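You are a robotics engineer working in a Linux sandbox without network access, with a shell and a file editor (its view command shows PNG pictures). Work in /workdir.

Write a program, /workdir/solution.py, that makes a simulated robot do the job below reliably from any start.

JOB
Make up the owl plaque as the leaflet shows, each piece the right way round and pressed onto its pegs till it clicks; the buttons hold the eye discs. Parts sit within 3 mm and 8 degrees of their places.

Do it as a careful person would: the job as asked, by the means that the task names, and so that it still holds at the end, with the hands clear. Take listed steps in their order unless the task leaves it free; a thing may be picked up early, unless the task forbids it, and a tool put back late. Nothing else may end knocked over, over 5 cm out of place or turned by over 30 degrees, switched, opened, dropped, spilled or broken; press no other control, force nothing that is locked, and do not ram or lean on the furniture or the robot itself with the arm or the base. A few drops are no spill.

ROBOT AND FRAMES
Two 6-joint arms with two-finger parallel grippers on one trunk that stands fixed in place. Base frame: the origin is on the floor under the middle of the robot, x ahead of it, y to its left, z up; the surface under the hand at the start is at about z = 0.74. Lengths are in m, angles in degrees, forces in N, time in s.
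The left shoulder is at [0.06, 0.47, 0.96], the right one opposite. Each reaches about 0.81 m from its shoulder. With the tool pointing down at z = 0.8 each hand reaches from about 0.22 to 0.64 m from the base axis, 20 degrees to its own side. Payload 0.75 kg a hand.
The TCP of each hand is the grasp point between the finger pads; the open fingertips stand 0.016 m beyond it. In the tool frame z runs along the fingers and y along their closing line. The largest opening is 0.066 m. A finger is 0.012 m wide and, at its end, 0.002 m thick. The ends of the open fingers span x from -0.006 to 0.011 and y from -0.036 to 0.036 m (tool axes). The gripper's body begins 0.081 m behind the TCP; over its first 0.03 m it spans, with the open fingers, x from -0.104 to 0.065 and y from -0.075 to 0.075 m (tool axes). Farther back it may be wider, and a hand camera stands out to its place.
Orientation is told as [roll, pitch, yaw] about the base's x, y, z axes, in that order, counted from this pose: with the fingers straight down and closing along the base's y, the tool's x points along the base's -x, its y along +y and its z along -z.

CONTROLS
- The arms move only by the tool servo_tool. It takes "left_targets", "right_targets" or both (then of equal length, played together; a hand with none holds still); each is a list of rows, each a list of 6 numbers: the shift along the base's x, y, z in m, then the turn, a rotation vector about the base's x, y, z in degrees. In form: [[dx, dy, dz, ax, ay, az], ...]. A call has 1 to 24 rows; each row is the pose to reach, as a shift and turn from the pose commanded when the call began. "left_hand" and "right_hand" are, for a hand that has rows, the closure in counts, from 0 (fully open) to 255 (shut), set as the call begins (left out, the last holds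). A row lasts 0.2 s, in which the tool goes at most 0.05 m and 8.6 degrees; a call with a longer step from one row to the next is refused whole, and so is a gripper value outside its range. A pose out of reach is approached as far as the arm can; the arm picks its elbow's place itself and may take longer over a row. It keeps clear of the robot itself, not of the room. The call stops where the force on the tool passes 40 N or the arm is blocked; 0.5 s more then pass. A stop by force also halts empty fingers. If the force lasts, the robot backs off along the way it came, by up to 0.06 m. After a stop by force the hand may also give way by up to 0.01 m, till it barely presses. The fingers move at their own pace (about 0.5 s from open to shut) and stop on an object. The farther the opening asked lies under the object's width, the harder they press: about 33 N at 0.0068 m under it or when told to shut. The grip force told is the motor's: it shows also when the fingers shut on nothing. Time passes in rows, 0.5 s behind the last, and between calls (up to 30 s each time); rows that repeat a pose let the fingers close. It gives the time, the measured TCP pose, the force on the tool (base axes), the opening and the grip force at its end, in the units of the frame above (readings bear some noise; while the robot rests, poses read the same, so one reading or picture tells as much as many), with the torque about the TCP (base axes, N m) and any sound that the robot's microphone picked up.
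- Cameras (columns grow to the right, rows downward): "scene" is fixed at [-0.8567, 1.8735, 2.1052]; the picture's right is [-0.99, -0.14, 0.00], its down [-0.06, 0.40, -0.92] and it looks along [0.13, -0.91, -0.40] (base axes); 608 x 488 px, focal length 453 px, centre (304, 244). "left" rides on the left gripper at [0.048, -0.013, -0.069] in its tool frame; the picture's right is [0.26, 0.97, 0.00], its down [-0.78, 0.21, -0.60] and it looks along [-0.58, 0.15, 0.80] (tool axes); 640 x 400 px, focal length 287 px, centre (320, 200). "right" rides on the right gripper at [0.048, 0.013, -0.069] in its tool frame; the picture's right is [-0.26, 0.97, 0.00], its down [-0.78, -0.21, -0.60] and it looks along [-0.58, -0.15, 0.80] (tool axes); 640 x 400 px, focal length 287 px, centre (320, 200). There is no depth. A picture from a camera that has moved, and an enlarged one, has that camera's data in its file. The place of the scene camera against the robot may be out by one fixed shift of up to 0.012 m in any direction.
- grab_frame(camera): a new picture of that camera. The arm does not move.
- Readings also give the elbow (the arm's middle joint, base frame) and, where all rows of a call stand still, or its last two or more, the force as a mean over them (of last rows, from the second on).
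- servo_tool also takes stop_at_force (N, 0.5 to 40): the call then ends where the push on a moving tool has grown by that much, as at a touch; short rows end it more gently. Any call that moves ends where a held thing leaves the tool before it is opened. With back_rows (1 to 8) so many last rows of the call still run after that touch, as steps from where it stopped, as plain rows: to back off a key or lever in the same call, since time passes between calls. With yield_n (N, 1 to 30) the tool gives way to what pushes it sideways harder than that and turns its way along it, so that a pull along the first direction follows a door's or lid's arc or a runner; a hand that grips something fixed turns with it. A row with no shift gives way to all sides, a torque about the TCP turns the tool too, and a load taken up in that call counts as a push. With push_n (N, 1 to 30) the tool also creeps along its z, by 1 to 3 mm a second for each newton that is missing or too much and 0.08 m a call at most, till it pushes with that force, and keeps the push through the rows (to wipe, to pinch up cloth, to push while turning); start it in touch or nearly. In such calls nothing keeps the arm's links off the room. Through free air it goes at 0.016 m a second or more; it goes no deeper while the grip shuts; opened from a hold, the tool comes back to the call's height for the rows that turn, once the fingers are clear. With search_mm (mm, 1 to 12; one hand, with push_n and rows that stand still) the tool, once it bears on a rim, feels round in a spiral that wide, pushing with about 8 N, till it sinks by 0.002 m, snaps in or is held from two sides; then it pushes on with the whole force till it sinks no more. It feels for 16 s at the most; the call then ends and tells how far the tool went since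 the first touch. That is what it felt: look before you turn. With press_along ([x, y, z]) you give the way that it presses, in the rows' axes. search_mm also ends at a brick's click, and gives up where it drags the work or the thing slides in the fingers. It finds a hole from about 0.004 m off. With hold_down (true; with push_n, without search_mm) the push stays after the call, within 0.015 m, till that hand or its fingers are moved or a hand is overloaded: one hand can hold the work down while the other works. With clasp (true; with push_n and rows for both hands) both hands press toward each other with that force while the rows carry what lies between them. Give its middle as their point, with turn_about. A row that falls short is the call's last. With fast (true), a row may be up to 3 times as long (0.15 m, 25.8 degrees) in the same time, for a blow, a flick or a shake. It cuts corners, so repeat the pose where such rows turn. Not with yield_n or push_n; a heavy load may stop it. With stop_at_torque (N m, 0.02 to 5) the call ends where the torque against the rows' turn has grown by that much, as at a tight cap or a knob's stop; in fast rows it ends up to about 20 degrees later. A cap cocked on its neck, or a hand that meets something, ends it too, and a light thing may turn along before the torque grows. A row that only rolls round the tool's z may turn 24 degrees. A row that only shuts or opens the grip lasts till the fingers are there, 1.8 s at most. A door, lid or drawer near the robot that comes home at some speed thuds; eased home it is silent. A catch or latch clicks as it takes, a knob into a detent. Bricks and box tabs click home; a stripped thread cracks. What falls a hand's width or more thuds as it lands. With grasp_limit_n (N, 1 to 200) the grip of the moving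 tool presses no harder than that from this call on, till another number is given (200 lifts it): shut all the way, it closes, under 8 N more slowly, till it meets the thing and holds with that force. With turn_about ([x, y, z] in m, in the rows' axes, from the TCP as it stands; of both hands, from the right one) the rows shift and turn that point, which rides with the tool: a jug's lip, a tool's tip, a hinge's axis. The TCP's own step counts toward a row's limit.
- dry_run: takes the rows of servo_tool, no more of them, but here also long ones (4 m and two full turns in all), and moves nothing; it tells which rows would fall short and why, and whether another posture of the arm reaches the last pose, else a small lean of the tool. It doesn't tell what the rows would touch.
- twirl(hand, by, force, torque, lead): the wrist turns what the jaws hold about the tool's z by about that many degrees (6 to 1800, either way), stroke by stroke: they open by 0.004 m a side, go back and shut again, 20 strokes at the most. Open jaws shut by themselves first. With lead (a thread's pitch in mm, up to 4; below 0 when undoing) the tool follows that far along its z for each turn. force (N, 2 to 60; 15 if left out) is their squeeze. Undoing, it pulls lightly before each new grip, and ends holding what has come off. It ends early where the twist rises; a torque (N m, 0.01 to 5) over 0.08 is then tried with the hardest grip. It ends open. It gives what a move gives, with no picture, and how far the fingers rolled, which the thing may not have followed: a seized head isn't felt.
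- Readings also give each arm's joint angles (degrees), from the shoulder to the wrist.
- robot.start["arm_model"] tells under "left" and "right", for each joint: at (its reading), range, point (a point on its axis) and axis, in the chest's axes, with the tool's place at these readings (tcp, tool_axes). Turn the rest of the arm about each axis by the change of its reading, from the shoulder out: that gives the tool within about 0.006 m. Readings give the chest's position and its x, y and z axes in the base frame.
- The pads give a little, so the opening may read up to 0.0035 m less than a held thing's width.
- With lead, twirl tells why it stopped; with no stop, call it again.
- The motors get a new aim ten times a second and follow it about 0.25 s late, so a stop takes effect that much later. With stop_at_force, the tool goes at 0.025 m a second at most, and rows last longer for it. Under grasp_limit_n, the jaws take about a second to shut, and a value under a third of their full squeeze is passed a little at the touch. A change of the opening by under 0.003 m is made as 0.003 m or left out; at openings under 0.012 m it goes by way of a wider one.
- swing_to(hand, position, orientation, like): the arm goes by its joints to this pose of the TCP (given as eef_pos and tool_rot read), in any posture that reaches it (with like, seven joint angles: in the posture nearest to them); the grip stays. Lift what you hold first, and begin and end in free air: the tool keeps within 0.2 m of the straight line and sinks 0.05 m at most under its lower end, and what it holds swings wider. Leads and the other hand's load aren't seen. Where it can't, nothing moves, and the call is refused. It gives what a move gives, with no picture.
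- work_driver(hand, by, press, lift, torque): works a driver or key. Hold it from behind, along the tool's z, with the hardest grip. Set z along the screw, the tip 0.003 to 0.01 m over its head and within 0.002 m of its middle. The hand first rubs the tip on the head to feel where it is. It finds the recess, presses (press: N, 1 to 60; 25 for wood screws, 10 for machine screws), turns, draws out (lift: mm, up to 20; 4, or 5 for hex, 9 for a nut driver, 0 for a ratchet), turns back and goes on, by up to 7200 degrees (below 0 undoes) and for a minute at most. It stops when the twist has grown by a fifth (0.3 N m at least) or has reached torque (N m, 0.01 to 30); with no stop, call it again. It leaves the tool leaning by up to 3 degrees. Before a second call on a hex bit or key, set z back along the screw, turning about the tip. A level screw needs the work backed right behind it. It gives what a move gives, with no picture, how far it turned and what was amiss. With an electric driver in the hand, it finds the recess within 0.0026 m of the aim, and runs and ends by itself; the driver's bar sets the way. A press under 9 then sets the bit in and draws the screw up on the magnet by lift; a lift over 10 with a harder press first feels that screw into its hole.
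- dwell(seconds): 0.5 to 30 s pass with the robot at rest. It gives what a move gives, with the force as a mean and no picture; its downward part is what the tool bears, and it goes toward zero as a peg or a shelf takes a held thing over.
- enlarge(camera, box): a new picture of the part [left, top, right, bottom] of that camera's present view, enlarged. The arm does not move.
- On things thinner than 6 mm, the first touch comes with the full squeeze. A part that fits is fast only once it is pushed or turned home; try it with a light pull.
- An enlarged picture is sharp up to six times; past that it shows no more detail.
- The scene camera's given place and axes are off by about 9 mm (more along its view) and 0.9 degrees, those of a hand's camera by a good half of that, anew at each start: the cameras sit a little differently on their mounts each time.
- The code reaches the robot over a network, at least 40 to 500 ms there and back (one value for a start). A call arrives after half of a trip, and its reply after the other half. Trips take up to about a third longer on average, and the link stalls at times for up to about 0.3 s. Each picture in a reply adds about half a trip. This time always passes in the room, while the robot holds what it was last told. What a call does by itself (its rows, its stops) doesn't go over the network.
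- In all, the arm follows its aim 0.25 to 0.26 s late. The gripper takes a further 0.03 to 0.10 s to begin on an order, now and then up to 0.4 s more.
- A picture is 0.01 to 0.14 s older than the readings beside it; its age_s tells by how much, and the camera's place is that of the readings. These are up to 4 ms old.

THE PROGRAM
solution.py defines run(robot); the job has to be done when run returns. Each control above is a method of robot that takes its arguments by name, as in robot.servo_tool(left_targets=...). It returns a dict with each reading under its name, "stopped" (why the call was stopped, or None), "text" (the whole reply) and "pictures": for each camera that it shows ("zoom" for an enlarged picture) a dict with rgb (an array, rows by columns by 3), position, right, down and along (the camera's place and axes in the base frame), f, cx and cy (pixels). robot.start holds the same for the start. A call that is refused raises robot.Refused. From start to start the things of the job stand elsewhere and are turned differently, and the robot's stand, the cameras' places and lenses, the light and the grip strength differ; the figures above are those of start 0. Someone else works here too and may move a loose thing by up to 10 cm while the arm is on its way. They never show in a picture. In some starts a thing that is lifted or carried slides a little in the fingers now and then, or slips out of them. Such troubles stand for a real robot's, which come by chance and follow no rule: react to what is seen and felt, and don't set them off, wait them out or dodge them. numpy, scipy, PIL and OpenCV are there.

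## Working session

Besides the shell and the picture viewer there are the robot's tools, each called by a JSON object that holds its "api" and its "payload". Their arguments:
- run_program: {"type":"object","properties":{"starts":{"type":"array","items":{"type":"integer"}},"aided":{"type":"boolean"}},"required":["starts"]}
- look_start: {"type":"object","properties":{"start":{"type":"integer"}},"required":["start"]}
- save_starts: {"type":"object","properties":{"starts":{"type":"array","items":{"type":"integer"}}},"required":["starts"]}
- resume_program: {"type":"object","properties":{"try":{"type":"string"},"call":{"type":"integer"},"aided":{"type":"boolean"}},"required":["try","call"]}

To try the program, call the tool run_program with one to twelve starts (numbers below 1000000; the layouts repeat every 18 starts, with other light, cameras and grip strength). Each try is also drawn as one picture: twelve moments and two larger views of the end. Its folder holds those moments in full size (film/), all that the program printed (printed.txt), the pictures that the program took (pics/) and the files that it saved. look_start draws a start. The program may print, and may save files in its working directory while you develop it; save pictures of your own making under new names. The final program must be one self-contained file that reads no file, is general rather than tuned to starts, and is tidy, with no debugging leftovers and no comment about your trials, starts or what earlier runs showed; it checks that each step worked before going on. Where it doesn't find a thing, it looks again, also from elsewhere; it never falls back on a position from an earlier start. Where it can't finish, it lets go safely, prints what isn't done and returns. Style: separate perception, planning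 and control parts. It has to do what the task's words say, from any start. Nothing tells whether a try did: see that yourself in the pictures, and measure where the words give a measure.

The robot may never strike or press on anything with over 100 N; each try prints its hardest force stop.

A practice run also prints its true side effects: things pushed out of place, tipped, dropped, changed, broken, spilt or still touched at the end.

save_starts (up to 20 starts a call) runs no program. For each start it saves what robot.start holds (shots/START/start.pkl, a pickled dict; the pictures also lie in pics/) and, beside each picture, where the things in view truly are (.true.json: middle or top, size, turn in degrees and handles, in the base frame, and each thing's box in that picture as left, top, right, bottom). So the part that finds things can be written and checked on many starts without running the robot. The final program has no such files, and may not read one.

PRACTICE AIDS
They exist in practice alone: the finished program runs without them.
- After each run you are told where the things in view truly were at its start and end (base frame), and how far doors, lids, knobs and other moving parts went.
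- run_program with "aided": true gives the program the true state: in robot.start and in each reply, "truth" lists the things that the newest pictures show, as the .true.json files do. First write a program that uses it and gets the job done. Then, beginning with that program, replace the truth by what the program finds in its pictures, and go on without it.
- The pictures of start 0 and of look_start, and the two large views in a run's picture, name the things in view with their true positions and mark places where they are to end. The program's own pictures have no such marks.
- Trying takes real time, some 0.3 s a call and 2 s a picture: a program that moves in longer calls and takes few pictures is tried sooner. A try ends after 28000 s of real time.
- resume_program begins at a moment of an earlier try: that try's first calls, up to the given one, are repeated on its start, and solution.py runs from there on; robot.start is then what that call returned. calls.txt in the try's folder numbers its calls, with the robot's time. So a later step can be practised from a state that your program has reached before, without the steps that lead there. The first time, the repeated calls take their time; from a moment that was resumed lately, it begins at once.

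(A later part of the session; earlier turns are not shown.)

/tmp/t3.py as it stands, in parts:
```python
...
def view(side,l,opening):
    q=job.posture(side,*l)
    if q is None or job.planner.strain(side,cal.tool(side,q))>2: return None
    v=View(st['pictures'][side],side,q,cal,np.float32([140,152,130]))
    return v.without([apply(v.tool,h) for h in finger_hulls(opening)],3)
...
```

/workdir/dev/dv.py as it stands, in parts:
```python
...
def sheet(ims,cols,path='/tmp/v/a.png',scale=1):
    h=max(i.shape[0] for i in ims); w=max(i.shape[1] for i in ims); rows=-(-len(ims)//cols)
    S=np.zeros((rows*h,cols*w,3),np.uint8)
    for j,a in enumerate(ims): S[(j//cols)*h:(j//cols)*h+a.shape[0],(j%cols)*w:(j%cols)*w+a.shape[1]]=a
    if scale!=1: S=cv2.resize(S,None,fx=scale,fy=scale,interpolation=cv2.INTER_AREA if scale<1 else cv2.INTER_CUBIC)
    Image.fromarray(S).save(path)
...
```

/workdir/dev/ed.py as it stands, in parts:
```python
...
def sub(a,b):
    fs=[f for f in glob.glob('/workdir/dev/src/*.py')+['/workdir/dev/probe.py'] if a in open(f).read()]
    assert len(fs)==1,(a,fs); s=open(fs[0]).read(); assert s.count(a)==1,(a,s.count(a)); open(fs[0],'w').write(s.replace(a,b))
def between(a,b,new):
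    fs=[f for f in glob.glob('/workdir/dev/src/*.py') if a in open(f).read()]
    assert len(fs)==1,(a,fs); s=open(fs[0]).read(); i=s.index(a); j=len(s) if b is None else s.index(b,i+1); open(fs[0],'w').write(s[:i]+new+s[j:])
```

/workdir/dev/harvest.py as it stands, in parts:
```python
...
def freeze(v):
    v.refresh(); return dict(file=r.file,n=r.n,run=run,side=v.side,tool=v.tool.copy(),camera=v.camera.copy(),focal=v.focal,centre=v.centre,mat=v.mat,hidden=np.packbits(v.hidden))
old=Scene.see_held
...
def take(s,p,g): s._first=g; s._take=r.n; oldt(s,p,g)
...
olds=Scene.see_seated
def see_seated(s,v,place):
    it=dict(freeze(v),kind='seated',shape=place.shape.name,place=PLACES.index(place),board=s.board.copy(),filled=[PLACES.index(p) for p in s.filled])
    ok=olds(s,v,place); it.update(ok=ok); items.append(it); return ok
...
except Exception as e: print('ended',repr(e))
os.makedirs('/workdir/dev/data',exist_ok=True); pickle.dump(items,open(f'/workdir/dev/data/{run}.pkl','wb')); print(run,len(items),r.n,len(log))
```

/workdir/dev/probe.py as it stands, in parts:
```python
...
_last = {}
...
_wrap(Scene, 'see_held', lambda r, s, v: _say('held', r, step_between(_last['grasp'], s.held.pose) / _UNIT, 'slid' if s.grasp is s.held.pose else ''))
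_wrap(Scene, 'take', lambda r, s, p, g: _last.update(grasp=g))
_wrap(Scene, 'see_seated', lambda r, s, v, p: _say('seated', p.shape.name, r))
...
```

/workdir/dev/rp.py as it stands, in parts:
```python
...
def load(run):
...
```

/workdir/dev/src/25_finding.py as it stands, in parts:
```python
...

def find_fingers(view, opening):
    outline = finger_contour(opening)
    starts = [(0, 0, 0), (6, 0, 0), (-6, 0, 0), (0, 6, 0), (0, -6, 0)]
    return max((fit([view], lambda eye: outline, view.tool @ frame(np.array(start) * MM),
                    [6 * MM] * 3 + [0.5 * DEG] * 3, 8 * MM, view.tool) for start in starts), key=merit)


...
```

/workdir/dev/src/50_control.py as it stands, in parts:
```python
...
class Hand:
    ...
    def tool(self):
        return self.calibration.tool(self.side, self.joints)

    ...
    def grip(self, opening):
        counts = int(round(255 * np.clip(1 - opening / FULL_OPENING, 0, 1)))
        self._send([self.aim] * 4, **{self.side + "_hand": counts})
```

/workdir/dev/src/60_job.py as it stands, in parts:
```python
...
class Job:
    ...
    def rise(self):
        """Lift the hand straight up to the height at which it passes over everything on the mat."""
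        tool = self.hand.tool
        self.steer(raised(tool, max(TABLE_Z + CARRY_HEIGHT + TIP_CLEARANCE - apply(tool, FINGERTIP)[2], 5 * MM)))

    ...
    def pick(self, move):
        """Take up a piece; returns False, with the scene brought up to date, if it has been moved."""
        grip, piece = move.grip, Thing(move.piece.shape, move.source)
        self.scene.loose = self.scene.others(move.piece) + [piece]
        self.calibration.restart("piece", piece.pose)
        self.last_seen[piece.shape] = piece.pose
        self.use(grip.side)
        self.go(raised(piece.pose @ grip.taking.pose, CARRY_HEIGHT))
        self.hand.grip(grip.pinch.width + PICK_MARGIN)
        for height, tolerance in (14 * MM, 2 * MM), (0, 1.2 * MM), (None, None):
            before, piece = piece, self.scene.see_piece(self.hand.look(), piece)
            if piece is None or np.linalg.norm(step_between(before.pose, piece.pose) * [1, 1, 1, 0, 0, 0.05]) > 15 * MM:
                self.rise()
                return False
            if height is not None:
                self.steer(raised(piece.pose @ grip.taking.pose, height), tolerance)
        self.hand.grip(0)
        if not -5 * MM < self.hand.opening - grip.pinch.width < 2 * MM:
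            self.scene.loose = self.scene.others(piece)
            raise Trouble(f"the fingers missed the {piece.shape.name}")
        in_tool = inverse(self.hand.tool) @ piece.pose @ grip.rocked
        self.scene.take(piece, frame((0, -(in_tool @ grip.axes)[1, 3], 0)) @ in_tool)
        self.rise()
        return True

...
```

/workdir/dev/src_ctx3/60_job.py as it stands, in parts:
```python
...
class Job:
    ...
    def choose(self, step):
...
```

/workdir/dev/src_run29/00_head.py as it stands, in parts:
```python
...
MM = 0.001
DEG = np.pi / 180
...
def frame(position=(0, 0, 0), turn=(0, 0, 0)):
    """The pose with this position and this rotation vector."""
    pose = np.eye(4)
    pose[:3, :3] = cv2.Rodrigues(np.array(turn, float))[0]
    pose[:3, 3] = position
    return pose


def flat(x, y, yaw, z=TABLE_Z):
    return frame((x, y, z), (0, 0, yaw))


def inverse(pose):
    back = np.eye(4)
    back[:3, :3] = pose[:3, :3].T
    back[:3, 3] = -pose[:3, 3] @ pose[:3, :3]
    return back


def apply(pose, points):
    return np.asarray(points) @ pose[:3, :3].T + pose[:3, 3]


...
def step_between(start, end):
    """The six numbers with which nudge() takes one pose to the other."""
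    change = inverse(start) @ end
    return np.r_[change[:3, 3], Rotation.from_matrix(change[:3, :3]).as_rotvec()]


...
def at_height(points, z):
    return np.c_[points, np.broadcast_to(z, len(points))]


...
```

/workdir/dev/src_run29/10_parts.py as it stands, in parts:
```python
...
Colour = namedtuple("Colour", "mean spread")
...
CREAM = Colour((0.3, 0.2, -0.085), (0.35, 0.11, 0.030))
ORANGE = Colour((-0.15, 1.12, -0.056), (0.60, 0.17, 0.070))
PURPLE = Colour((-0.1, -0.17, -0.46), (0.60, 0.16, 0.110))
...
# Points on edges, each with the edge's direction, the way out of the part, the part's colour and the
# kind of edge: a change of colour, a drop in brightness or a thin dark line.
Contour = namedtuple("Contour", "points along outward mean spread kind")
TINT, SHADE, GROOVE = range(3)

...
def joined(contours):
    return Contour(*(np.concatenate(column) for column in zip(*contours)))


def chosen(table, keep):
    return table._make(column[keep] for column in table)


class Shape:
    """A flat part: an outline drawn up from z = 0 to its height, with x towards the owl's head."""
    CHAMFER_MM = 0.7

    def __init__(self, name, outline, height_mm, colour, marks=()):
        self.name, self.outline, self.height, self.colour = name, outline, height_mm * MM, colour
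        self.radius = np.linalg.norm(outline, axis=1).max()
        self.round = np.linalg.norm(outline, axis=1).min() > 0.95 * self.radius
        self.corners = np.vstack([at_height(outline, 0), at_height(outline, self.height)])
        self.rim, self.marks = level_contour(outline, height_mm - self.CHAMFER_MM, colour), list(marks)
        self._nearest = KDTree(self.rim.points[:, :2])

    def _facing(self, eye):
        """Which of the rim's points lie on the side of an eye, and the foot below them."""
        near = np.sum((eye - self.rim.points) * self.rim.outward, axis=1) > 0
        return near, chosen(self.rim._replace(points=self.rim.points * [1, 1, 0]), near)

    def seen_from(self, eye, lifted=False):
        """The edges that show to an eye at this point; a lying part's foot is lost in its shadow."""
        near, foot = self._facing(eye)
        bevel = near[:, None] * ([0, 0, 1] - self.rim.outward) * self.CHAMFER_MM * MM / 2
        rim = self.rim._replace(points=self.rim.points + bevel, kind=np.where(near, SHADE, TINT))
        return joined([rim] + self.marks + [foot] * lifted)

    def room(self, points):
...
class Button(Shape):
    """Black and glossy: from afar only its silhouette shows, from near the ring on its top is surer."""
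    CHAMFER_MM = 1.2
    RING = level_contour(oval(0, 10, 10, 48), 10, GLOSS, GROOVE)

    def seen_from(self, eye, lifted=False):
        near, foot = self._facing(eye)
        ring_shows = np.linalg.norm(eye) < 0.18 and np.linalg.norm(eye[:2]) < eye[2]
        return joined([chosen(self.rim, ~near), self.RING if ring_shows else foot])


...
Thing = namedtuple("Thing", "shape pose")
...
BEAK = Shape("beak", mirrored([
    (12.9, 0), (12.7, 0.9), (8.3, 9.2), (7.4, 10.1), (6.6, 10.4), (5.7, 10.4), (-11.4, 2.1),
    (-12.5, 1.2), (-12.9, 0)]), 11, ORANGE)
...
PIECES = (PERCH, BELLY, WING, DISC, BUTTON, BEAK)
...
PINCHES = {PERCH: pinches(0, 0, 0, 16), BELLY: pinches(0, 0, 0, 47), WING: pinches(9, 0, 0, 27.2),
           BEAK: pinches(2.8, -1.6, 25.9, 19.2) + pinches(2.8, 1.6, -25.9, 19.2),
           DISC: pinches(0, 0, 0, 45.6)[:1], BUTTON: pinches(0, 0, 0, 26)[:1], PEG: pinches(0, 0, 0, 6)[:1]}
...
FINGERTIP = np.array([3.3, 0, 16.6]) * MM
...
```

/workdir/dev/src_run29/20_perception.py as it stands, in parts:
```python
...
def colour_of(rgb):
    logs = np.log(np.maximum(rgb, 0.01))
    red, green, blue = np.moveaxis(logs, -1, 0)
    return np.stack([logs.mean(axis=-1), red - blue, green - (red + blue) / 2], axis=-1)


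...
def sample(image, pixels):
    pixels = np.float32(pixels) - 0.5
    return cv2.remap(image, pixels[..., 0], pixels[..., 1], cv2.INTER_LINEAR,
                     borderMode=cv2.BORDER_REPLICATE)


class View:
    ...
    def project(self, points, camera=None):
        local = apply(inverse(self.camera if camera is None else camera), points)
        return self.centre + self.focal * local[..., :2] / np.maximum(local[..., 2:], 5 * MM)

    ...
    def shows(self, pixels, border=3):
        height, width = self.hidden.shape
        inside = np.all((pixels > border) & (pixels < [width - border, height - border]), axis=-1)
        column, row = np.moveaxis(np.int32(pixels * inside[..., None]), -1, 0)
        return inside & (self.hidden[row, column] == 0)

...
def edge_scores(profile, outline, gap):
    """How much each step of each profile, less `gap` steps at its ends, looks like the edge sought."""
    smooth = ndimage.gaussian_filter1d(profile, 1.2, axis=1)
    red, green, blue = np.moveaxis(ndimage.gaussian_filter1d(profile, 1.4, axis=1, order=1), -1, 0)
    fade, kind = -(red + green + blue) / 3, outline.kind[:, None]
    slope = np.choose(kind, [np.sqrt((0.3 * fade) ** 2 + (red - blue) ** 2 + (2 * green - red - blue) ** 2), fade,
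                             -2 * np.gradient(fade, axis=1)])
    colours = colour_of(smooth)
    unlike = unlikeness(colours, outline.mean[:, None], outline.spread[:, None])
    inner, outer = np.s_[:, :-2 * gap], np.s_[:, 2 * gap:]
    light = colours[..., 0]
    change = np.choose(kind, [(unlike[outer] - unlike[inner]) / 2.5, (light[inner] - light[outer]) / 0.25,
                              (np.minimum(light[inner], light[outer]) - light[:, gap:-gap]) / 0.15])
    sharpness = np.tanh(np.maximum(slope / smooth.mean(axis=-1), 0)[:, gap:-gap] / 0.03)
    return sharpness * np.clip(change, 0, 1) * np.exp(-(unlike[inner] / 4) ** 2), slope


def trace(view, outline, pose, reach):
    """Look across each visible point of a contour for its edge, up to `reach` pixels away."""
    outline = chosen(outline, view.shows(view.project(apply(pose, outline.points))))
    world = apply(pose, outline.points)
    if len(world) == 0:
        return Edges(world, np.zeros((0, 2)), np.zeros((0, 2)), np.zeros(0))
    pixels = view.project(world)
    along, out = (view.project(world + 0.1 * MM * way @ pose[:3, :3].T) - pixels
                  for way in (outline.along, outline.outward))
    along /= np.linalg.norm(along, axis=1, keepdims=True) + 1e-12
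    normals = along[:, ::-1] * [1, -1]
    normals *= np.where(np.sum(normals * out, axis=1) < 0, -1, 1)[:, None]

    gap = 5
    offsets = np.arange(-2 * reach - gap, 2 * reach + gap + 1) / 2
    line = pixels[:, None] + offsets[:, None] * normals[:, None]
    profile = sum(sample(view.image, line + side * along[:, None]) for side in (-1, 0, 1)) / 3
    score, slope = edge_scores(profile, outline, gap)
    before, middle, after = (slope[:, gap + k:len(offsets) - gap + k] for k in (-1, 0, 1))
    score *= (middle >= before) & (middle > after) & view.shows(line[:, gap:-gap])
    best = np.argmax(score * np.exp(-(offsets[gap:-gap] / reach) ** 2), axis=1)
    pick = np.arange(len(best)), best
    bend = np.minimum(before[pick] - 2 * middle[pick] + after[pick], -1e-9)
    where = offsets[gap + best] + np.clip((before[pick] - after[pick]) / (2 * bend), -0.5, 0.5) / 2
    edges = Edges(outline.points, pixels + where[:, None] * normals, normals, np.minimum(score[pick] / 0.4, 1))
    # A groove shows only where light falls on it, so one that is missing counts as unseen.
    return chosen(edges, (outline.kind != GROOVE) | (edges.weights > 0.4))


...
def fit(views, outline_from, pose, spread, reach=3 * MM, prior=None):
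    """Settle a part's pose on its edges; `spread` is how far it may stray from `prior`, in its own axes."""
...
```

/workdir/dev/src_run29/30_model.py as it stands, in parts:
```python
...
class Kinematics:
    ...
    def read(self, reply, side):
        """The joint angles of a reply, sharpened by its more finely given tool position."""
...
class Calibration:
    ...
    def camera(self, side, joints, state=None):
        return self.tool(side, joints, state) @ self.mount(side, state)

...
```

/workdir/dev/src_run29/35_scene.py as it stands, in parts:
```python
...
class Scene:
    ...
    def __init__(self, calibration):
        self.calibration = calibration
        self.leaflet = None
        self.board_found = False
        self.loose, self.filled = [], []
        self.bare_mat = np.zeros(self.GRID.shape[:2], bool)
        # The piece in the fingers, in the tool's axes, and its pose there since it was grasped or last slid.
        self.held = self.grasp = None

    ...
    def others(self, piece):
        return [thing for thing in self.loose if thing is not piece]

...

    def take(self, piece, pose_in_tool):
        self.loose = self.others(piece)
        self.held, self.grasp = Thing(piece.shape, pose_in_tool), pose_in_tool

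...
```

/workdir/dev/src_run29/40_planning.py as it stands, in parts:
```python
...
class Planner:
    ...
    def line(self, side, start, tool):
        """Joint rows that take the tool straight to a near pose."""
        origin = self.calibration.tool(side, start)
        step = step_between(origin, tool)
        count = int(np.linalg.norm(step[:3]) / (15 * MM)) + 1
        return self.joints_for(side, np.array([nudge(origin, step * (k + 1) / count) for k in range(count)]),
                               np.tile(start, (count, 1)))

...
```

```bash
cd /workdir; sed -i 's/^run=sys.argv\[1\]; d=f.*/RUN=sys.argv[1]; d=f"\/workdir\/runs\/{RUN}"/; s/run=run,/run=RUN,/; s/data\/{run}/data\/{RUN}/; s/print(run,/print(RUN,/' dev/harvest.py; python - <<'EOF'
import glob,pickle,os
def run(): pass
for f in glob.glob('/workdir/dev/data/<*'):
    it=pickle.load(open(f,'rb')); os.remove(f)
    if it:
        name=it[0]['file'].split('/')[3]
        for i in it: i['run']=name
        pickle.dump(it,open(f'/workdir/dev/data/{name}.pkl','wb'))
EOF
ls dev/data
cat > dev/held.py <<'EOF'
exec(open('/workdir/dev/dv.py').read())
SH={s.name:s for s in PIECES}
def items(kind,shape=None,runs='*'):
    return [i for f in sorted(glob.glob(f'/workdir/dev/data/{runs}.pkl')) for i in pickle.load(open(f,'rb')) if i['kind']==kind and shape in (None,i['shape'])]
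class Frozen(View):
    def __init__(s,it):
        s.side,s.tool,s.camera,s.focal,s.centre,s.mat=(it[k] for k in ('side','tool','camera','focal','centre','mat'))
        s.raw=np.array(Image.open(it['file']).convert('RGB'))
        s.image=(cv2.GaussianBlur(np.float32(s.raw),(0,0),0.6)+8)/s.mat
        s.hidden=np.unpackbits(it['hidden']).reshape(400,640)
    def refresh(s): return s
def crop(view,fits,centre,half=60,k=3,gain=1.0):
    im=np.clip((view.raw/255.)**.6*255*gain,0,255).astype(np.uint8)
    im[cv2.morphologyEx(view.hidden,cv2.MORPH_GRADIENT,np.ones((2,2)))>0]=(0,0,255)
    c=np.int32(view.project(centre[None])[0]); c=np.clip(c,half,[640-half,400-half]); o=c-half
    im=cv2.resize(im[o[1]:o[1]+2*half,o[0]:o[0]+2*half],None,fx=k,fy=k,interpolation=cv2.INTER_CUBIC)
    for f in fits:
        if len(f.edges.points)==0: continue
        w=f.edges.weights/max(f.edges.weights.max(),1e-9)
        for p,a in zip(view.project(apply(f.pose,f.edges.points))-o,w):
            cv2.circle(im,tuple(int(v) for v in (p*k-.5)*16),20,(0,255,255) if a>.5 else (255,0,0),-1,cv2.LINE_AA,4)
    return im
U=np.array([MM]*3+[DEG]*3)
EOF
cat > /tmp/t21.py <<'EOF'
exec(open('/workdir/dev/held.py').read())
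ims=[]
for it in items('held','beak'):
    if it['ok'] and not it['slid']: continue
    v=Frozen(it); sh=BEAK
    for pose in (it['grasp'],it['after']):
        f=fit([v],lambda e:sh.seen_from(e,lifted=True),v.tool@pose,[MM,MM,.3*MM,DEG,DEG,3*DEG],3*MM)
        im=crop(v,[f],(v.tool@it['first'])[:3,3],53,2); cv2.putText(im,f"{it['run'][9:]}:{it['n']} {f.agreement:.2f}",(2,14),0,.5,(255,255,0),1); ims.append(im)
print(len(ims)); sheet(ims[:36],6)
EOF
python /tmp/t21.py
```

```text
029_start0.pkl
029_start1.pkl
029_start10.pkl
029_start11.pkl
029_start14.pkl
029_start2.pkl
029_start5.pkl
029_start6.pkl
029_start7.pkl
029_start8.pkl
029_start9.pkl
40
```

View /tmp/v/a.png

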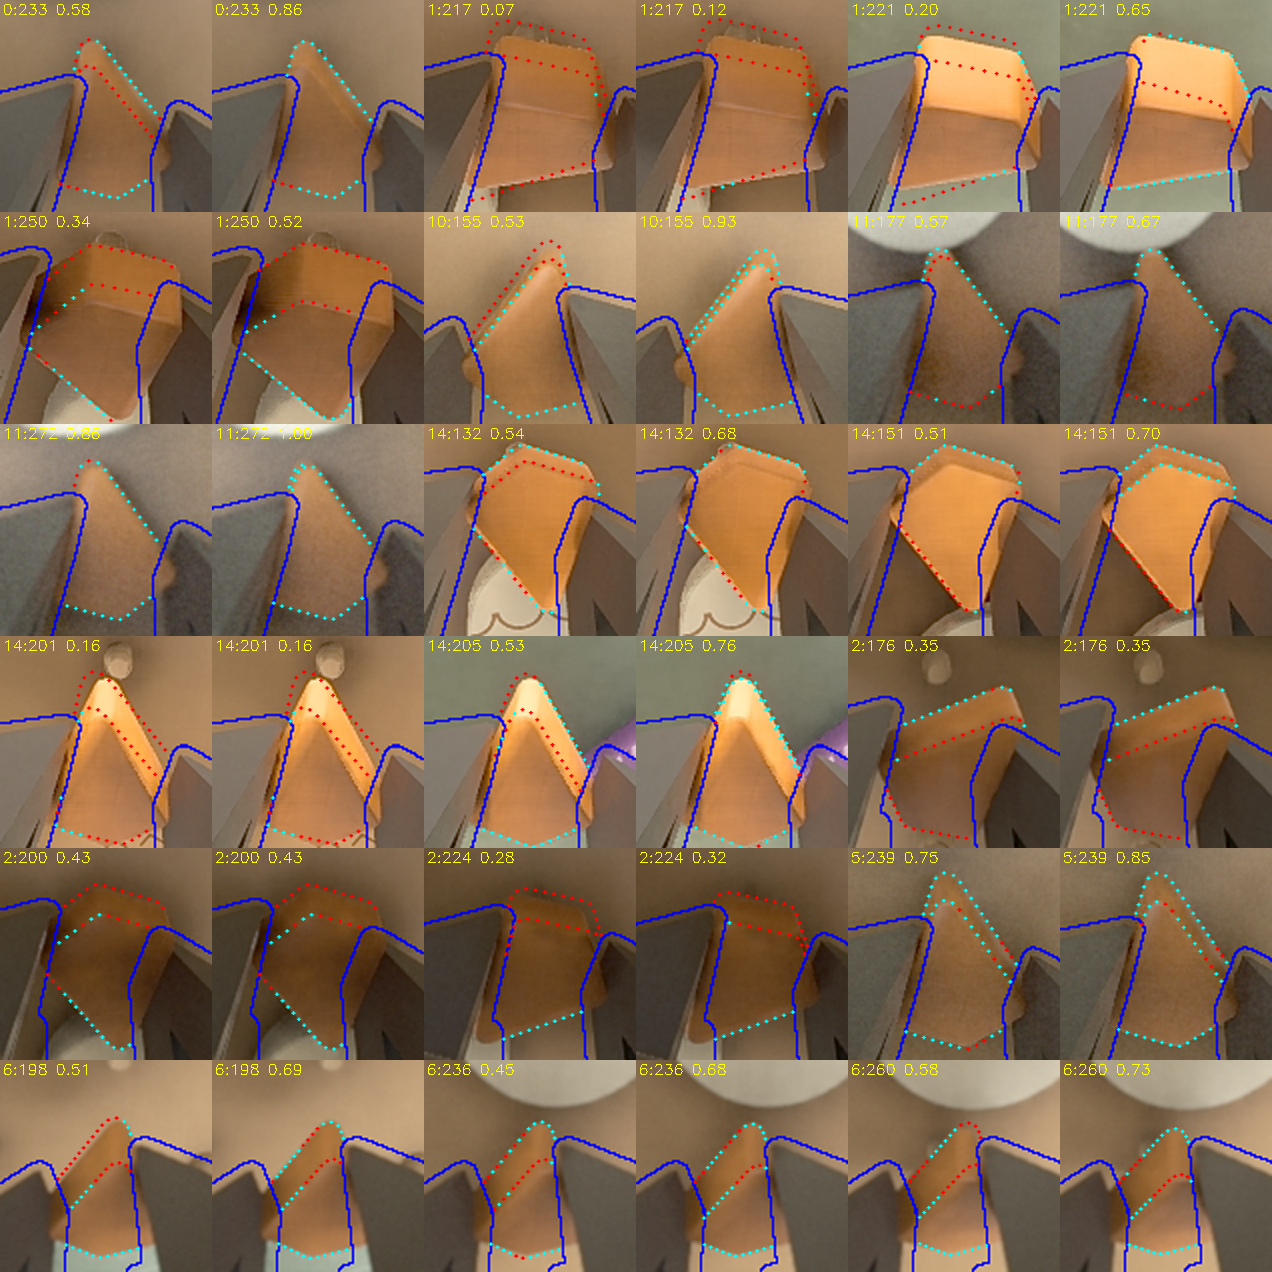

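```bash
cd /workdir; cat > /tmp/t22.py <<'EOF'
exec(open('/workdir/dev/held.py').read())
for name in SH:
  sh=SH[name]; I=[];O=[]; A=[]
  for it in items('held',name):
    v=Frozen(it); pose=v.tool@it['after']; eye=apply(inverse(pose),v.camera[:3,3])
    near,foot=sh._facing(eye); out=joined([chosen(sh.rim,~near),foot])
    px=v.project(apply(pose,out.points)); c=v.project(apply(pose,[[0,0,sh.height/2]]))
    n=v.project(apply(pose,out.points+.1*MM*out.outward))-px; n/=np.linalg.norm(n,axis=1,keepdims=True)
    ok=v.shows(px)&v.shows(px+5*n)&v.shows(px-5*n)
    if ok.sum()==0: continue
    I.append(colour_of(sample(v.image,(px-4*n)[ok][None])[0])); O.append(colour_of(sample(v.image,(px+4*n)[ok][None])[0]))
    f=fit([v],lambda e:sh.seen_from(e,lifted=True),pose,[MM,MM,.3*MM,DEG,DEG,3*DEG],3*MM); A.append(f.agreement)
  I=np.vstack(I);O=np.vstack(O)
  print(name,sh.colour,len(A),'agreement',np.percentile(A,[0,5,25,50,75]))
  print(np.percentile(I,[2,10,50,90,98],axis=0).T)
  if name=='beak':
    print('outside');print(np.percentile(O,[2,10,50,90,98],axis=0).T)
    for lo,hi in ((-3,-1.4),(-1.4,-1),(-1,-.6),(-.6,-.2),(-.2,1)):
        m=(I[:,0]>lo)&(I[:,0]<hi); mo=(O[:,0]>lo)&(O[:,0]<hi)&(O[:,1]>.35)
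        print(lo,hi,m.sum(),np.percentile(I[m,1],[5,50,95]),np.percentile(I[m,2],[5,50,95]),'board',mo.sum(),np.percentile(O[mo,1],[5,50,95]),np.percentile(O[mo,2],[5,50,95]))
EOF
python /tmp/t22.py; for s in 1 6; do echo "#### $s"; awk '/MOVE beak/{p=1} /MOVE wing/{p=0} p' runs/029_start$s/printed.txt | grep -v "board True" | grep -E "MOVE|held|sink|THREAD|Trying|seated" | cut -c1-110; done
```

```text
perch Colour(mean=(-0.25, 0.04, 0.36), spread=(0.6, 0.16, 0.08)) 28 agreement [0.6  0.64 0.69 0.73 0.8 ]
[[-1.08 -0.94 -0.58  0.02  0.14]
 [-0.02  0.01  0.08  0.24  0.94]
 [ 0.08  0.24  0.36  0.42  0.44]]
belly Colour(mean=(0.3, 0.2, -0.085), spread=(0.35, 0.11, 0.03)) 34 agreement [0.62 0.79 0.85 0.89 0.91]
[[-0.59 -0.3   0.17  0.5   0.65]
 [-0.06  0.11  0.22  0.34  0.61]
 [-0.13 -0.09 -0.07 -0.05 -0.04]]
wing Colour(mean=(-0.1, -0.17, -0.46), spread=(0.6, 0.16, 0.11)) 69 agreement [0.75 0.81 0.85 0.91 0.95]
[[-0.91 -0.75 -0.35  0.16  0.44]
 [-0.27 -0.24 -0.15 -0.06 -0.01]
 [-0.62 -0.59 -0.53 -0.38 -0.33]]
eye disc Colour(mean=(0.45, -0.01, -0.125), spread=(0.28, 0.11, 0.03)) 54 agreement [0.68 0.7  0.8  0.88 0.92]
[[-0.4  -0.2   0.19  0.57  0.83]
 [-0.07 -0.02  0.06  0.14  0.18]
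 [-0.15 -0.14 -0.11 -0.09 -0.07]]
eye button Colour(mean=(-0.95, 0.02, -0.125), spread=(0.4, 0.14, 0.04)) 73 agreement [0.67 0.75 0.9  0.97 0.98]
[[-1.85 -1.5  -0.81 -0.22  0.37]
 [-0.09 -0.05  0.04  0.21  0.39]
 [-0.16 -0.14 -0.13 -0.09 -0.05]]
beak Colour(mean=(-0.15, 1.12, -0.056), spread=(0.6, 0.17, 0.07)) 106 agreement [0.12 0.45 0.58 0.7  0.93]
[[-1.54 -1.1  -0.65 -0.23 -0.01]
 [ 0.81  0.95  1.2   1.43  1.58]
 [-0.17 -0.13 -0.06  0.01  0.06]]
outside
[[-1.53 -1.19 -0.69 -0.09  0.09]
 [ 0.02  0.26  0.6   0.78  0.83]
 [-0.15 -0.14 -0.08 -0.04  0.01]]
-3 -1.4 109 [1.23 1.47 1.56] [-0.14 -0.03  0.02] board 117 [0.53 0.8  0.86] [-0.09 -0.06 -0.04]
-1.4 -1 355 [1.   1.2  1.53] [-0.13 -0.06  0.03] board 487 [0.54 0.74 0.84] [-0.12 -0.07 -0.04]
-1 -0.6 974 [0.85 1.16 1.44] [-0.17 -0.08  0.02] board 806 [0.46 0.65 0.79] [-0.13 -0.09 -0.05]
-0.6 -0.2 1020 [1.04 1.25 1.47] [-0.12 -0.05  0.03] board 544 [0.36 0.56 0.68] [-0.14 -0.1  -0.06]
-0.2 1 218 [0.74 1.11 1.44] [-0.11 -0.05  0.05] board 303 [0.37 0.4  0.65] [-0.15 -0.14 -0.06]
#### 1
[191] === MOVE beak left tilt 0 rock 0.0 cost 0.41  clock 317.4
[205] held True [-0.17  0.72 -0.05  0.13 -0.41 -0.43] 
[207] held True [-0.26  0.57 -0.05  0.14 -0.3  -0.55] 
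[214] sink to 7.8 off [-4.5   0.83 -7.77  0.29  0.31 -0.43] F [-2.6  5.2 17.7]
[217] held False [-0.26  0.57 -0.05  0.14 -0.3  -0.55] 
Trying again: the beak does not sit in the fingers as it should.
[221] held True [ -0.64  -2.11  -4.87   0.04 -16.06  -0.27] slid
[225] sink to 0.3 off [-0.5   0.23 -0.32  0.01  0.45  0.41] F [-1.6  1.1  2.4]
[227] === MOVE beak left tilt 0 rock 0.0 cost 0.00  clock 360.5
[238] held True [-0.04  0.09 -0.    0.11 -0.07 -0.61] 
[240] held True [ 0.05  0.26  0.    0.14  0.01 -0.11] 
[247] sink to 7.3 off [-2.58  2.44 -7.31  0.83  0.61 -0.05] F [-2.8  3.9 19.9]
[250] held True [  0.44  -0.22  -0.75  -4.36 -13.82   0.38] slid
[258] sink to 2.1 off [-0.99  1.31 -2.07  0.41  0.24 -0.1 ] F [-1.3  0.4  9.6]
[258] THREADED beak bias [-1.45  1.05  0.09  0.32  0.35  0.1 ]
[261] seated beak True
[268] sink to 2.3 off [-0.44  0.4  -2.31 -0.01  0.24  0.14] F [-0.7  1.2  6.4]
#### 6
[183] === MOVE beak right tilt -16 rock 0.0 cost 2.45  clock 232.3
[198] held True [ 6.19  1.27 -3.75  0.53 -5.41 -0.38] slid
[200] held True [ 6.04  1.21 -3.76  0.66 -5.55 -0.46] 
[210] sink to 6.5 off [-1.12 -2.22 -6.48 -0.6   0.42  0.01] F [2.4 1.1 9.7]
[213] held True [ 6.06  1.2  -3.77  0.48 -5.37  0.  ] 
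[222] sink to 7.9 off [-1.49 -2.13 -7.91 -0.31  0.45 -0.14] F [-0.3 -0.2  7.6]
[225] held True [ 6.11  1.19 -3.8   0.27 -5.16  0.22] 
[233] sink to 6.2 off [-0.14 -1.29 -6.18 -0.15  0.1  -0.04] F [-7.5 -5.9  9.9]
[236] held True [ 6.38  0.83 -4.19 -3.67 -1.13 -0.64] slid
[245] sink to 6.7 off [-2.22 -1.58 -6.73 -0.34  0.78 -0.04] F [0.8 0.4 8.7]
[248] held True [ 6.9   0.62 -4.14 -3.76 -0.87 -1.97] 
[250] held True [ 6.71  0.82 -4.27 -3.69 -0.35 -0.87] 
[257] sink to 6.2 off [-1.35 -1.34 -6.23 -0.32  0.31  0.38] F [-7.4 -6.4 10.9]
[260] held True [ 6.66  0.83 -4.39 -3.86  4.25  0.48] slid
[267] sink to 7.4 off [-2.95 -2.25 -7.43 -0.53  0.82 -0.13] F [-0.5 -0.8  8.9]
[270] held True [ 6.78  0.95 -4.42 -4.07  4.69  1.52] 
[278] sink to 7.2 off [-1.87 -2.2  -7.2  -0.65  0.44  0.12] F [0.3 0.9 8.4]
[281] held True [ 6.97  1.01 -4.48 -4.32  5.05  1.22] 
[289] sink to 6.6 off [-2.24 -1.32 -6.65 -0.43  0.51  0.08] F [-5.7 -4.  10.1]
[292] held True [ 2.36 -0.02 -0.2  -4.33 13.66  0.74] slid
[294] held True [ 2.38  0.15 -0.23 -3.95 13.02  1.08] 
[301] sink to 4.3 off [-0.85 -0.06 -4.25 -0.05  0.06  0.1 ] F [-3.9 -4.1  9.3]
[301] THREADED beak bias [ 2.08 -0.02  2.26  0.04 -0.06 -0.1 ]
[304] seated beak True
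[309] sink to 4.0 off [-1.17 -1.65 -4.01 -0.05  0.08 -0.17] F [ 0.9 -0.3  5.1]
```

```bash
cd /workdir; cat dev/ed.py; python - <<'EOF'
exec(open('/workdir/dev/ed.py').read())
sub('ORANGE = Colour((-0.15, 1.12, -0.056), (0.60, 0.17, 0.070))','ORANGE = Colour((-0.4, 1.25, -0.056), (0.90, 0.20, 0.070))')
sub('''# kind of edge: a change of colour, a drop in brightness or a thin dark line.''','''# kind of edge: a change of colour, a drop in brightness, a thin dark line or any step in brightness.''')
sub('TINT, SHADE, GROOVE = range(3)','TINT, SHADE, GROOVE, CREASE = range(4)')
sub('''        rim = self.rim._replace(points=self.rim.points + bevel, kind=np.where(near, SHADE, TINT))
        return joined([rim] + self.marks + [foot] * lifted)
''','''        rim = self.rim._replace(points=self.rim.points + bevel, kind=np.where(near, CREASE if lifted else SHADE, TINT))
        if not lifted:
            return joined([rim] + self.marks)
        side_shows = np.sum((eye - rim.points) * rim.outward, axis=1) > 0.12 * np.linalg.norm(eye)
        return joined([chosen(rim, side_shows | ~near), foot] + self.marks)
''')
sub('''                             -2 * np.gradient(fade, axis=1)])''','''                             -2 * np.gradient(fade, axis=1), 2 * np.abs(fade)])''')
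sub('''    change = np.choose(kind, [(unlike[outer] - unlike[inner]) / 2.5, (light[inner] - light[outer]) / 0.25,
                              (np.minimum(light[inner], light[outer]) - light[:, gap:-gap]) / 0.15])
''','''    drop, dip = light[inner] - light[outer], np.minimum(light[inner], light[outer]) - light[:, gap:-gap]
    change = np.choose(kind, [(unlike[outer] - unlike[inner]) / 2.5, drop / 0.25, dip / 0.15, np.abs(drop) / 0.15])
''')
sub('''    # A groove shows only where light falls on it, so one that is missing counts as unseen.
    return chosen(edges, (outline.kind != GROOVE) | (edges.weights > 0.4))''','''    # A groove or a crease shows only in the right light, so one that is missing counts as unseen.
    return chosen(edges, (outline.kind < GROOVE) | (edges.weights > 0.4))''')
EOF
cat > /tmp/t23.py <<'EOF'
exec(open('/workdir/dev/held.py').read())
ims=[]; rows=[]
name=sys.argv[1] if len(sys.argv)>1 else 'beak'
for it in items('held',name):
    v=Frozen(it); sh=SH[name]; g=it['first']; tool=v.tool
    def settle(pose, spread, reach):
        return fit([v], lambda eye: sh.seen_from(eye, lifted=True), tool @ pose, np.r_[spread, 1e-4 if sh.round else 3 * DEG], reach)
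    firm=settle(g,[MM, MM, 0.3 * MM, DEG, DEG], 3 * MM)
    P=FINGERTIP-[0,0,3*MM]
    slides = [frame(P + (x, 0, z), (0, swing, 0)) @ frame(-P) for x, z, swing in (
            (0, 0, 0), (5 * MM, 0, 0), (-5 * MM, 0, 0), (0, 4 * MM, 0), (0, 0, 12 * DEG), (0, 0, -12 * DEG),(0,0,28*DEG),(0,0,-28*DEG))]
    fs=[settle(s@g,[4 * MM, 0.5 * MM, 2 * MM, DEG, 10 * DEG], 5 * MM) for s in slides]
    cnt=lambda f:(f.agreement*max(len(f.edges.points),8))
    sc=lambda f:cnt(f)-.5*(len(f.edges.points)-cnt(f))
    slid=max(fs,key=sc)
    def st(f):
        m=inverse(tool)@f.pose@inverse(g); return np.r_[(apply(m,P)-P)/MM,Rotation.from_matrix(m[:3,:3]).as_rotvec()/DEG]
    flag=sc(slid)>sc(firm)+3 or firm.agreement<.6
    print(f"{it['run'][9:]}:{it['n']} firm {firm.agreement:.2f} {sc(firm):5.1f} slid {slid.agreement:.2f} {sc(slid):5.1f}",np.round(st(slid),1),'***' if flag else '') if flag else None
    rows.append(firm.agreement)
    if flag:
      for f in firm,slid:
        im=crop(v,[f],(v.tool@it['first'])[:3,3],53,2); cv2.putText(im,f"{it['run'][9:]}:{it['n']} {f.agreement:.2f}",(2,14),0,.5,(255,255,0),1); ims.append(im)
print(len(ims),np.percentile(rows,[0,5,25,50,75])); sheet(ims[:48],6)
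EOF
python /tmp/t23.py
```

```text
import glob
def sub(a,b):
    fs=[f for f in glob.glob('/workdir/dev/src/*.py')+['/workdir/dev/probe.py'] if a in open(f).read()]
    assert len(fs)==1,(a,fs); s=open(fs[0]).read(); assert s.count(a)==1,(a,s.count(a)); open(fs[0],'w').write(s.replace(a,b))
def between(a,b,new):
    fs=[f for f in glob.glob('/workdir/dev/src/*.py') if a in open(f).read()]
    assert len(fs)==1,(a,fs); s=open(fs[0]).read(); i=s.index(a); j=len(s) if b is None else s.index(b,i+1); open(fs[0],'w').write(s[:i]+new+s[j:])
0:233 firm 0.72  24.4 slid 0.86  31.7 [-1.4 -0.3  1.8  0.9  1.9  1.3] ***
0:235 firm 0.87  33.8 slid 0.99  42.5 [-1.4 -0.2  1.8  0.   1.2  0.9] ***
0:243 firm 0.87  33.7 slid 0.99  42.5 [-1.4 -0.2  1.8  0.   1.2  0.9] ***
0:253 firm 0.89  34.9 slid 0.99  42.3 [-1.8 -0.   2.4 -0.8 -0.7  0.4] ***
0:262 firm 0.90  35.6 slid 0.98  41.6 [-1.2  0.1  1.8  2.7 -5.6  0.9] ***
0:269 firm 0.93  37.3 slid 0.99  42.6 [-1.3 -0.2  1.6 -0.5 -0.3  0.8] ***
0:271 firm 0.90  35.8 slid 0.99  42.4 [-1.3 -0.2  1.6 -0.6 -0.2  0.7] ***
0:278 firm 0.90  35.5 slid 0.98  41.6 [-1.4 -0.2  1.7 -1.2 -1.3  0.6] ***
0:285 firm 0.91  36.4 slid 0.99  42.2 [-1.1  0.   1.6  2.4 -6.   1. ] ***
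0:295 firm 0.91  36.4 slid 0.99  42.2 [-1.2  0.   1.6  2.4 -6.   1. ] ***
0:304 firm 0.92  36.9 slid 0.99  42.4 [-1.4 -0.1  1.7 -0.8 -0.9  0.8] ***
0:306 firm 0.90  35.8 slid 0.99  42.2 [-1.1 -0.   1.6  2.4 -6.   1. ] ***
0:315 firm 0.89  35.1 slid 0.97  41.3 [-1.3  0.1  1.8  2.3 -6.1  1.1] ***
0:325 firm 0.89  35.2 slid 0.97  41.2 [-1.6 -0.3  2.1 -0.8 -1.7  1. ] ***
0:333 firm 0.90  35.9 slid 0.98  41.6 [-1.2 -0.   1.6  2.3 -6.   1.2] ***
0:340 firm 0.92  36.8 slid 0.99  42.2 [-1.4 -0.1  1.6 -0.8 -1.   0.9] ***
0:342 firm 0.91  36.2 slid 0.97  41.2 [-1.2  0.   1.7  2.4 -6.2  1.2] ***
0:352 firm 0.69  22.7 slid 0.98  41.6 [-1.1  0.   1.5  2.2 -6.3  1. ] ***
0:362 firm 0.60  17.4 slid 0.98  41.6 [-1.1 -0.   1.5  2.2 -6.3  1.1] ***
0:371 firm 0.88  34.6 slid 0.97  41.3 [-1.3  0.1  1.7  2.1 -6.4  1. ] ***
1:205 firm 0.66  18.4 slid 0.85  28.5 [-2.4  0.3  3.9 -0.7  1.1 -0.6] ***
1:207 firm 0.63  16.2 slid 0.80  25.9 [-1.2 -0.3  1.8  0.9 -1.9  1.6] ***
1:217 firm 0.28  -2.2 slid 0.50   9.8 [-1.1 -0.2  0.4  2.4 23.5  0.5] ***
1:221 firm 0.28  -2.4 slid 0.94  36.7 [-1.  -0.2  0.   2.2 25.   0.2] ***
1:238 firm 0.81  30.3 slid 0.89  34.8 [-1.1  0.2  1.5 -0.6 -1.2 -0.1] ***
1:240 firm 0.70  22.0 slid 0.81  28.8 [-0.9  0.1  1.1 -0.8 -1.8 -0.1] ***
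1:250 firm 0.45   6.1 slid 0.76  26.2 [-0.6  0.1 -0.5  1.6 16.2 -0.2] ***
10:155 firm 0.57  13.0 slid 0.99  29.3 [ -0.9   0.6   0.5   0.8 -13.3   0.5] ***
10:157 firm 0.62  16.6 slid 0.80  30.6 [-3.3  0.5  3.9 -3.1  5.3 -0.4] ***
11:187 firm 0.83  22.1 slid 0.83  25.4 [-3.1  0.7  3.6  3.5  7.9  1.6] ***
14:134 firm 0.77  26.6 slid 0.85  32.7 [ 1.2  0.1  1.8 -2.9  3.7 -0.7] ***
14:143 firm 0.82  29.7 slid 0.88  34.1 [ 1.2 -0.   1.6  1.   2.2  0.2] ***
14:151 firm 0.74  25.7 slid 0.82  30.5 [ 1.3 -0.1  1.4  0.9  2.1  0.3] ***
14:161 firm 0.65  16.8 slid 0.71  20.1 [ 1.4 -0.1  1.1  1.2  2.3 -0. ] ***
14:201 firm 0.40   3.9 slid 0.43   5.7 [-2.8  0.4  3.1 -2.  -3.7  2. ] ***
14:205 firm 0.60  16.8 slid 0.91  39.1 [-2.2  0.1  0.9 -2.3  4.1  8.1] ***
2:198 firm 0.86  31.6 slid 0.94  36.3 [-1.1  0.5  2.1 -0.5 -0.3 -0. ] ***
2:292 firm 0.85  29.2 slid 0.95  35.2 [-1.1  0.5  1.4 -4.5  3.1 -0.8] ***
2:316 firm 0.75  22.3 slid 0.83  26.2 [-1.   0.3  0.9  0.2  0.8 -0.7] ***
5:239 firm 0.81  30.8 slid 0.86  38.1 [0.1 0.3 1.5 7.6 5.3 2.8] ***
6:198 firm 0.80  25.1 slid 0.97  36.4 [-4.1 -1.5  4.5  1.3 -3.5  0.3] ***
6:200 firm 0.72  20.3 slid 0.95  35.1 [-2.8 -0.6  2.1 -4.7 -1.8 -1.1] ***
6:213 firm 0.77  24.0 slid 0.89  31.0 [-2.7 -0.8  2.  -0.3 -0.3 -0.4] ***
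6:225 firm 0.72  20.9 slid 0.94  31.8 [-3.4 -0.8  3.2 -0.9 -0.9 -1.7] ***
6:236 firm 0.78  23.4 slid 0.93  32.9 [-2.8 -0.9  2.1 -2.5  4.4 -1.1] ***
6:248 firm 0.73  19.6 slid 0.83  28.1 [-3.2 -0.9  2.5 -3.2  4.9 -0.5] ***
6:250 firm 0.72  20.1 slid 0.87  31.2 [-3.  -1.   2.3 -3.5  6.7 -1.2] ***
6:260 firm 0.59  12.5 slid 0.93  34.2 [-3.  -0.9  2.  -4.3  8.8 -1.4] ***
6:270 firm 0.44   5.1 slid 0.91  32.2 [-2.8 -0.9  1.7 -4.7 10.  -1.2] ***
6:281 firm 0.47   7.9 slid 0.93  34.2 [-2.9 -1.2  1.7 -1.2 13.1 -0.7] ***
6:292 firm 0.38   2.3 slid 0.96  35.9 [-2.9 -1.   1.5 -1.5 14.3 -0.4] ***
6:294 firm 0.47   6.7 slid 0.89  31.0 [-3.2 -1.5  1.4  0.7 11.2  0.9] ***
104 [0.28 0.45 0.7  0.82 0.9 ]
```

```bash
cd /workdir; cat > /tmp/t24.py <<'EOF'
exec(open('/workdir/dev/held.py').read())
for name in ('beak','wing','belly','perch','eye disc'):
  sh=SH[name]; its=items('held',name); seen=set(); first=[]
  for it in its:
    k=(it['run'],it['take'])
    if k not in seen: seen.add(k); first.append(it)
  for fz in (0,.7*MM,1.2*MM):
    def facing(eye,sh=sh):
        near=np.sum((eye-sh.rim.points)*sh.rim.outward,axis=1)>0
        return near,chosen(sh.rim._replace(points=sh.rim.points*[1,1,0]+[0,0,fz]),near)
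    sh._facing=facing; S=[];A=[];F=[]
    for it in first:
        v=Frozen(it); g=it['first']
        firm=fit([v],lambda e:sh.seen_from(e,lifted=True),v.tool@g,[MM,MM,.3*MM,DEG,DEG,1e-4 if sh.round else 3*DEG],3*MM)
        f=fit([v],lambda e:sh.seen_from(e,lifted=True),firm.pose,[3*MM,3*MM,3*MM,DEG,DEG,1e-4 if sh.round else 3*DEG],2*MM)
        if f.agreement>.6: S.append(((inverse(v.tool)@f.pose)[:3,3]-g[:3,3])/MM); A.append(firm.agreement); F.append(((inverse(v.tool)@firm.pose)[:3,3]-g[:3,3])/MM)
    print(name,fz,len(S),'free',np.median(S,axis=0),np.std(S,axis=0),'firm',np.median(F,axis=0),np.std(F,axis=0),'agr %.3f'%np.mean(A))
EOF
python /tmp/t24.py
```

```text
beak 0 20 free [-0.98  0.02  0.85] [1.14 0.3  0.93] firm [-0.27 -0.04  0.06] [0.81 0.48 0.15] agr 0.839
beak 0.0007 20 free [-0.5  -0.05  0.52] [1.06 0.22 0.82] firm [-0.2  -0.08  0.05] [0.81 0.43 0.14] agr 0.859
beak 0.0012 20 free [-0.12 -0.17  0.12] [1.03 0.22 0.79] firm [-0.1  -0.14  0.02] [0.81 0.41 0.13] agr 0.859
wing 0 27 free [-0.31 -0.04  0.  ] [1.18 0.3  0.46] firm [-0.29 -0.04 -0.01] [1.17 0.27 0.3 ] agr 0.964
wing 0.0007 27 free [-0.22 -0.02 -0.04] [1.17 0.28 0.46] firm [-0.25 -0.02 -0.02] [1.16 0.25 0.3 ] agr 0.966
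wing 0.0012 27 free [-0.18 -0.01 -0.06] [1.16 0.26 0.45] firm [-0.2  -0.01 -0.03] [1.15 0.24 0.3 ] agr 0.966
belly 0 15 free [-0.03 -0.08 -0.26] [0.72 0.2  0.41] firm [-0.03 -0.07 -0.16] [0.72 0.18 0.28] agr 0.919
belly 0.0007 15 free [-0.03 -0.08 -0.26] [0.73 0.19 0.41] firm [-0.03 -0.07 -0.16] [0.72 0.18 0.28] agr 0.922
belly 0.0012 15 free [-0.02 -0.09 -0.26] [0.73 0.19 0.4 ] firm [-0.03 -0.08 -0.16] [0.72 0.18 0.28] agr 0.923
perch 0 13 free [-0.21 -0.1   0.15] [0.71 0.25 0.35] firm [-0.15 -0.06  0.07] [0.65 0.21 0.18] agr 0.780
perch 0.0007 13 free [-0.11 -0.11  0.13] [0.71 0.23 0.35] firm [-0.09 -0.07  0.04] [0.65 0.19 0.18] agr 0.779
perch 0.0012 13 free [-0.06 -0.07  0.05] [0.71 0.22 0.35] firm [-0.04 -0.09  0.01] [0.65 0.18 0.18] agr 0.780
eye disc 0 25 free [-0.42 -0.07  0.4 ] [0.67 0.17 0.59] firm [-0.3  -0.05  0.2 ] [0.51 0.16 0.28] agr 0.884
eye disc 0.0007 25 free [-0.3  -0.07  0.29] [0.62 0.15 0.54] firm [-0.22 -0.05  0.15] [0.52 0.16 0.28] agr 0.929
eye disc 0.0012 25 free [-0.22 -0.06  0.22] [0.58 0.15 0.48] firm [-0.17 -0.05  0.12] [0.5  0.16 0.26] agr 0.955
```

```bash
cd /workdir; python - <<'EOF'
exec(open('/workdir/dev/ed.py').read())
sub('''def chosen(table, keep):
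    return table._make(column[keep] for column in table)
''','''def chosen(table, keep):
    return table._make(column[keep] for column in table)


def carried(outline, pose):
    return outline._replace(points=apply(pose, outline.points), along=outline.along @ pose[:3, :3].T,
                            outward=outline.outward @ pose[:3, :3].T)
''')
sub('''    CHAMFER_MM = 0.7

''','''    CHAMFER_MM, FOOT_MM = 0.7, 1.1

''')
sub('''    CHAMFER_MM = 1.2
''','''    CHAMFER_MM, FOOT_MM = 1.2, 0
''')
sub('''        return near, chosen(self.rim._replace(points=self.rim.points * [1, 1, 0]), near)''',
'''        return near, chosen(self.rim._replace(points=at_height(self.rim.points[:, :2], self.FOOT_MM * MM)), near)''')
sub('''def find_fingers(view, opening):''','''def find_held(view, shape, grasp, pinch):
    """A held piece's fit in the tool's axes, and whether it has slid or swung since it had the pose `grasp`."""
    pads = flat(pinch.x, pinch.y, pinch.yaw, shape.height / 2)

    def outline_from(eye):
        return carried(shape.seen_from(apply(pads, eye), lifted=True), inverse(pads))

    def settle(slide, x_doubt, z_doubt, swing_doubt):
        spread = [x_doubt, 0.7 * MM, z_doubt, DEG, swing_doubt, 1e-4 if shape.round else 3 * DEG]
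        found = fit([view], outline_from, view.tool @ grasp @ pads @ slide, spread, 4 * MM)
        return found._replace(pose=inverse(view.tool) @ found.pose @ inverse(pads))

    def support(found):
        return len(found.edges.points) * (found.agreement - 0.4)

    firm = settle(frame(), MM, 0.3 * MM, DEG)
    loose = [settle(frame((0, 0, z * MM), (0, swing * DEG, 0)), 0.7 * MM, 1.5 * MM, 8 * DEG)
             for z, swing in ((0, 0), (-3, 0), (0, 12), (0, -12), (0, 26), (0, -26))]
    if max(found.agreement for found in loose + [firm]) < 0.7:
        loose += [settle(frame((x * MM, 0, 0)), 4 * MM, MM, 5 * DEG) for x in (-8, -3, 3, 8)]
    slid = max(loose, key=support)
    has_slid = support(slid) > support(firm) + 0.2 * len(firm.edges.points)
    return slid if has_slid else firm, has_slid


def find_fingers(view, opening):''')
between('''    def take(self, piece, pose_in_tool):''','''    def see_seated(''','''    def take(self, piece, pose_in_tool, pinch):
        self.loose = self.others(piece)
        self.held, self.grasp, self.pinch = Thing(piece.shape, pose_in_tool), pose_in_tool, pinch

    def see_held(self, view):
        """Bring the held piece's pose up to date; returns whether it was seen."""
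        found, has_slid = find_held(view.refresh(), self.held.shape, self.grasp, self.pinch)
        if found.agreement < 0.45:
            return False
        self.held = self.held._replace(pose=found.pose)
        if has_slid:
            self.grasp = found.pose
        return True

''')
sub('''        # The piece in the fingers, in the tool's axes, and its pose there since it was grasped or last slid.
        self.held = self.grasp = None''','''        # The piece in the fingers, in the tool's axes; its pose there since it was grasped or last slid; the pinch.
        self.held = self.grasp = self.pinch = None''')
sub('''@ in_tool)
        self.rise()''','''@ in_tool, grip.pinch)
        self.rise()''')
sub("lambda r, s, p, g: _last.update(grasp=g))","lambda r, s, p, g, pinch: _last.update(grasp=g))")
EOF
cat > /tmp/t25.py <<'EOF'
exec(open('/workdir/dev/held.py').read())
ims=[]
for name in sys.argv[1:]:
  sh=SH[name]; A=[]; grasp={}
  for it in items('held',name):
    v=Frozen(it); g=it['first']; key=(it['run'],it['take'])
    pinch=min(PINCHES[sh],key=lambda p:abs((g@flat(p.x,p.y,p.yaw,0))[0,1])+abs((g@flat(p.x,p.y,p.yaw,0))[1,3])*100+(g@flat(p.x,p.y,p.yaw,0))[0,0])
    f,slid=find_held(v,sh,grasp.setdefault(key,g),pinch); A.append(f.agreement)
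    pads=flat(pinch.x,pinch.y,pinch.yaw,sh.height/2)
    if slid or f.agreement<.6:
        print(name,f"{it['run'][9:]}:{it['n']} {f.agreement:.2f}",slid,np.round(step_between(g@pads,f.pose@pads)/U,1))
        im=crop(v,[f._replace(pose=v.tool@f.pose@pads)],(v.tool@g)[:3,3],*((53,2) if name=='beak' else (106,1))); cv2.putText(im,f"{it['run'][9:]}:{it['n']} {f.agreement:.2f}",(2,14),0,.5,(255,255,0),1); ims.append(im)
    if slid: grasp[key]=f.pose
  print(name,np.percentile(A,[0,5,25,50,75]))
sheet(ims[:36],6)
EOF
python /tmp/t25.py beak wing belly perch 'eye disc' 'eye button'
```

```text
beak 0:352 0.99 True [ 0.5 -0.2 -0.5 -0.3 -5.7 -0.6]
beak 1:217 0.55 True [ 0.3 -0.3  0.6  0.1 24.1  0.3]
beak 1:250 0.69 True [ 0.2  0.1  0.7 -0.2 17.3 -0.1]
beak 10:155 0.98 True [ 1.4  0.5 -2.1  0.1 -8.5 -0.7]
beak 14:201 0.39 False [ 1.1 -0.3  0.   0.2  0.1 -2.6]
beak 6:248 0.84 True [ 0.4 -0.4  1.5  0.6  8.   1.1]
beak 6:292 0.97 True [ 0.3 -0.3  1.7  0.8 15.4  1.8]
beak [0.39 0.65 0.78 0.88 0.96]
wing [0.8  0.95 0.97 0.99 0.99]
belly [0.63 0.84 0.91 0.95 0.98]
perch [0.66 0.67 0.78 0.79 0.82]
eye disc [0.84 0.86 0.95 0.98 0.98]
eye button [0.66 0.74 0.92 0.97 0.98]
```

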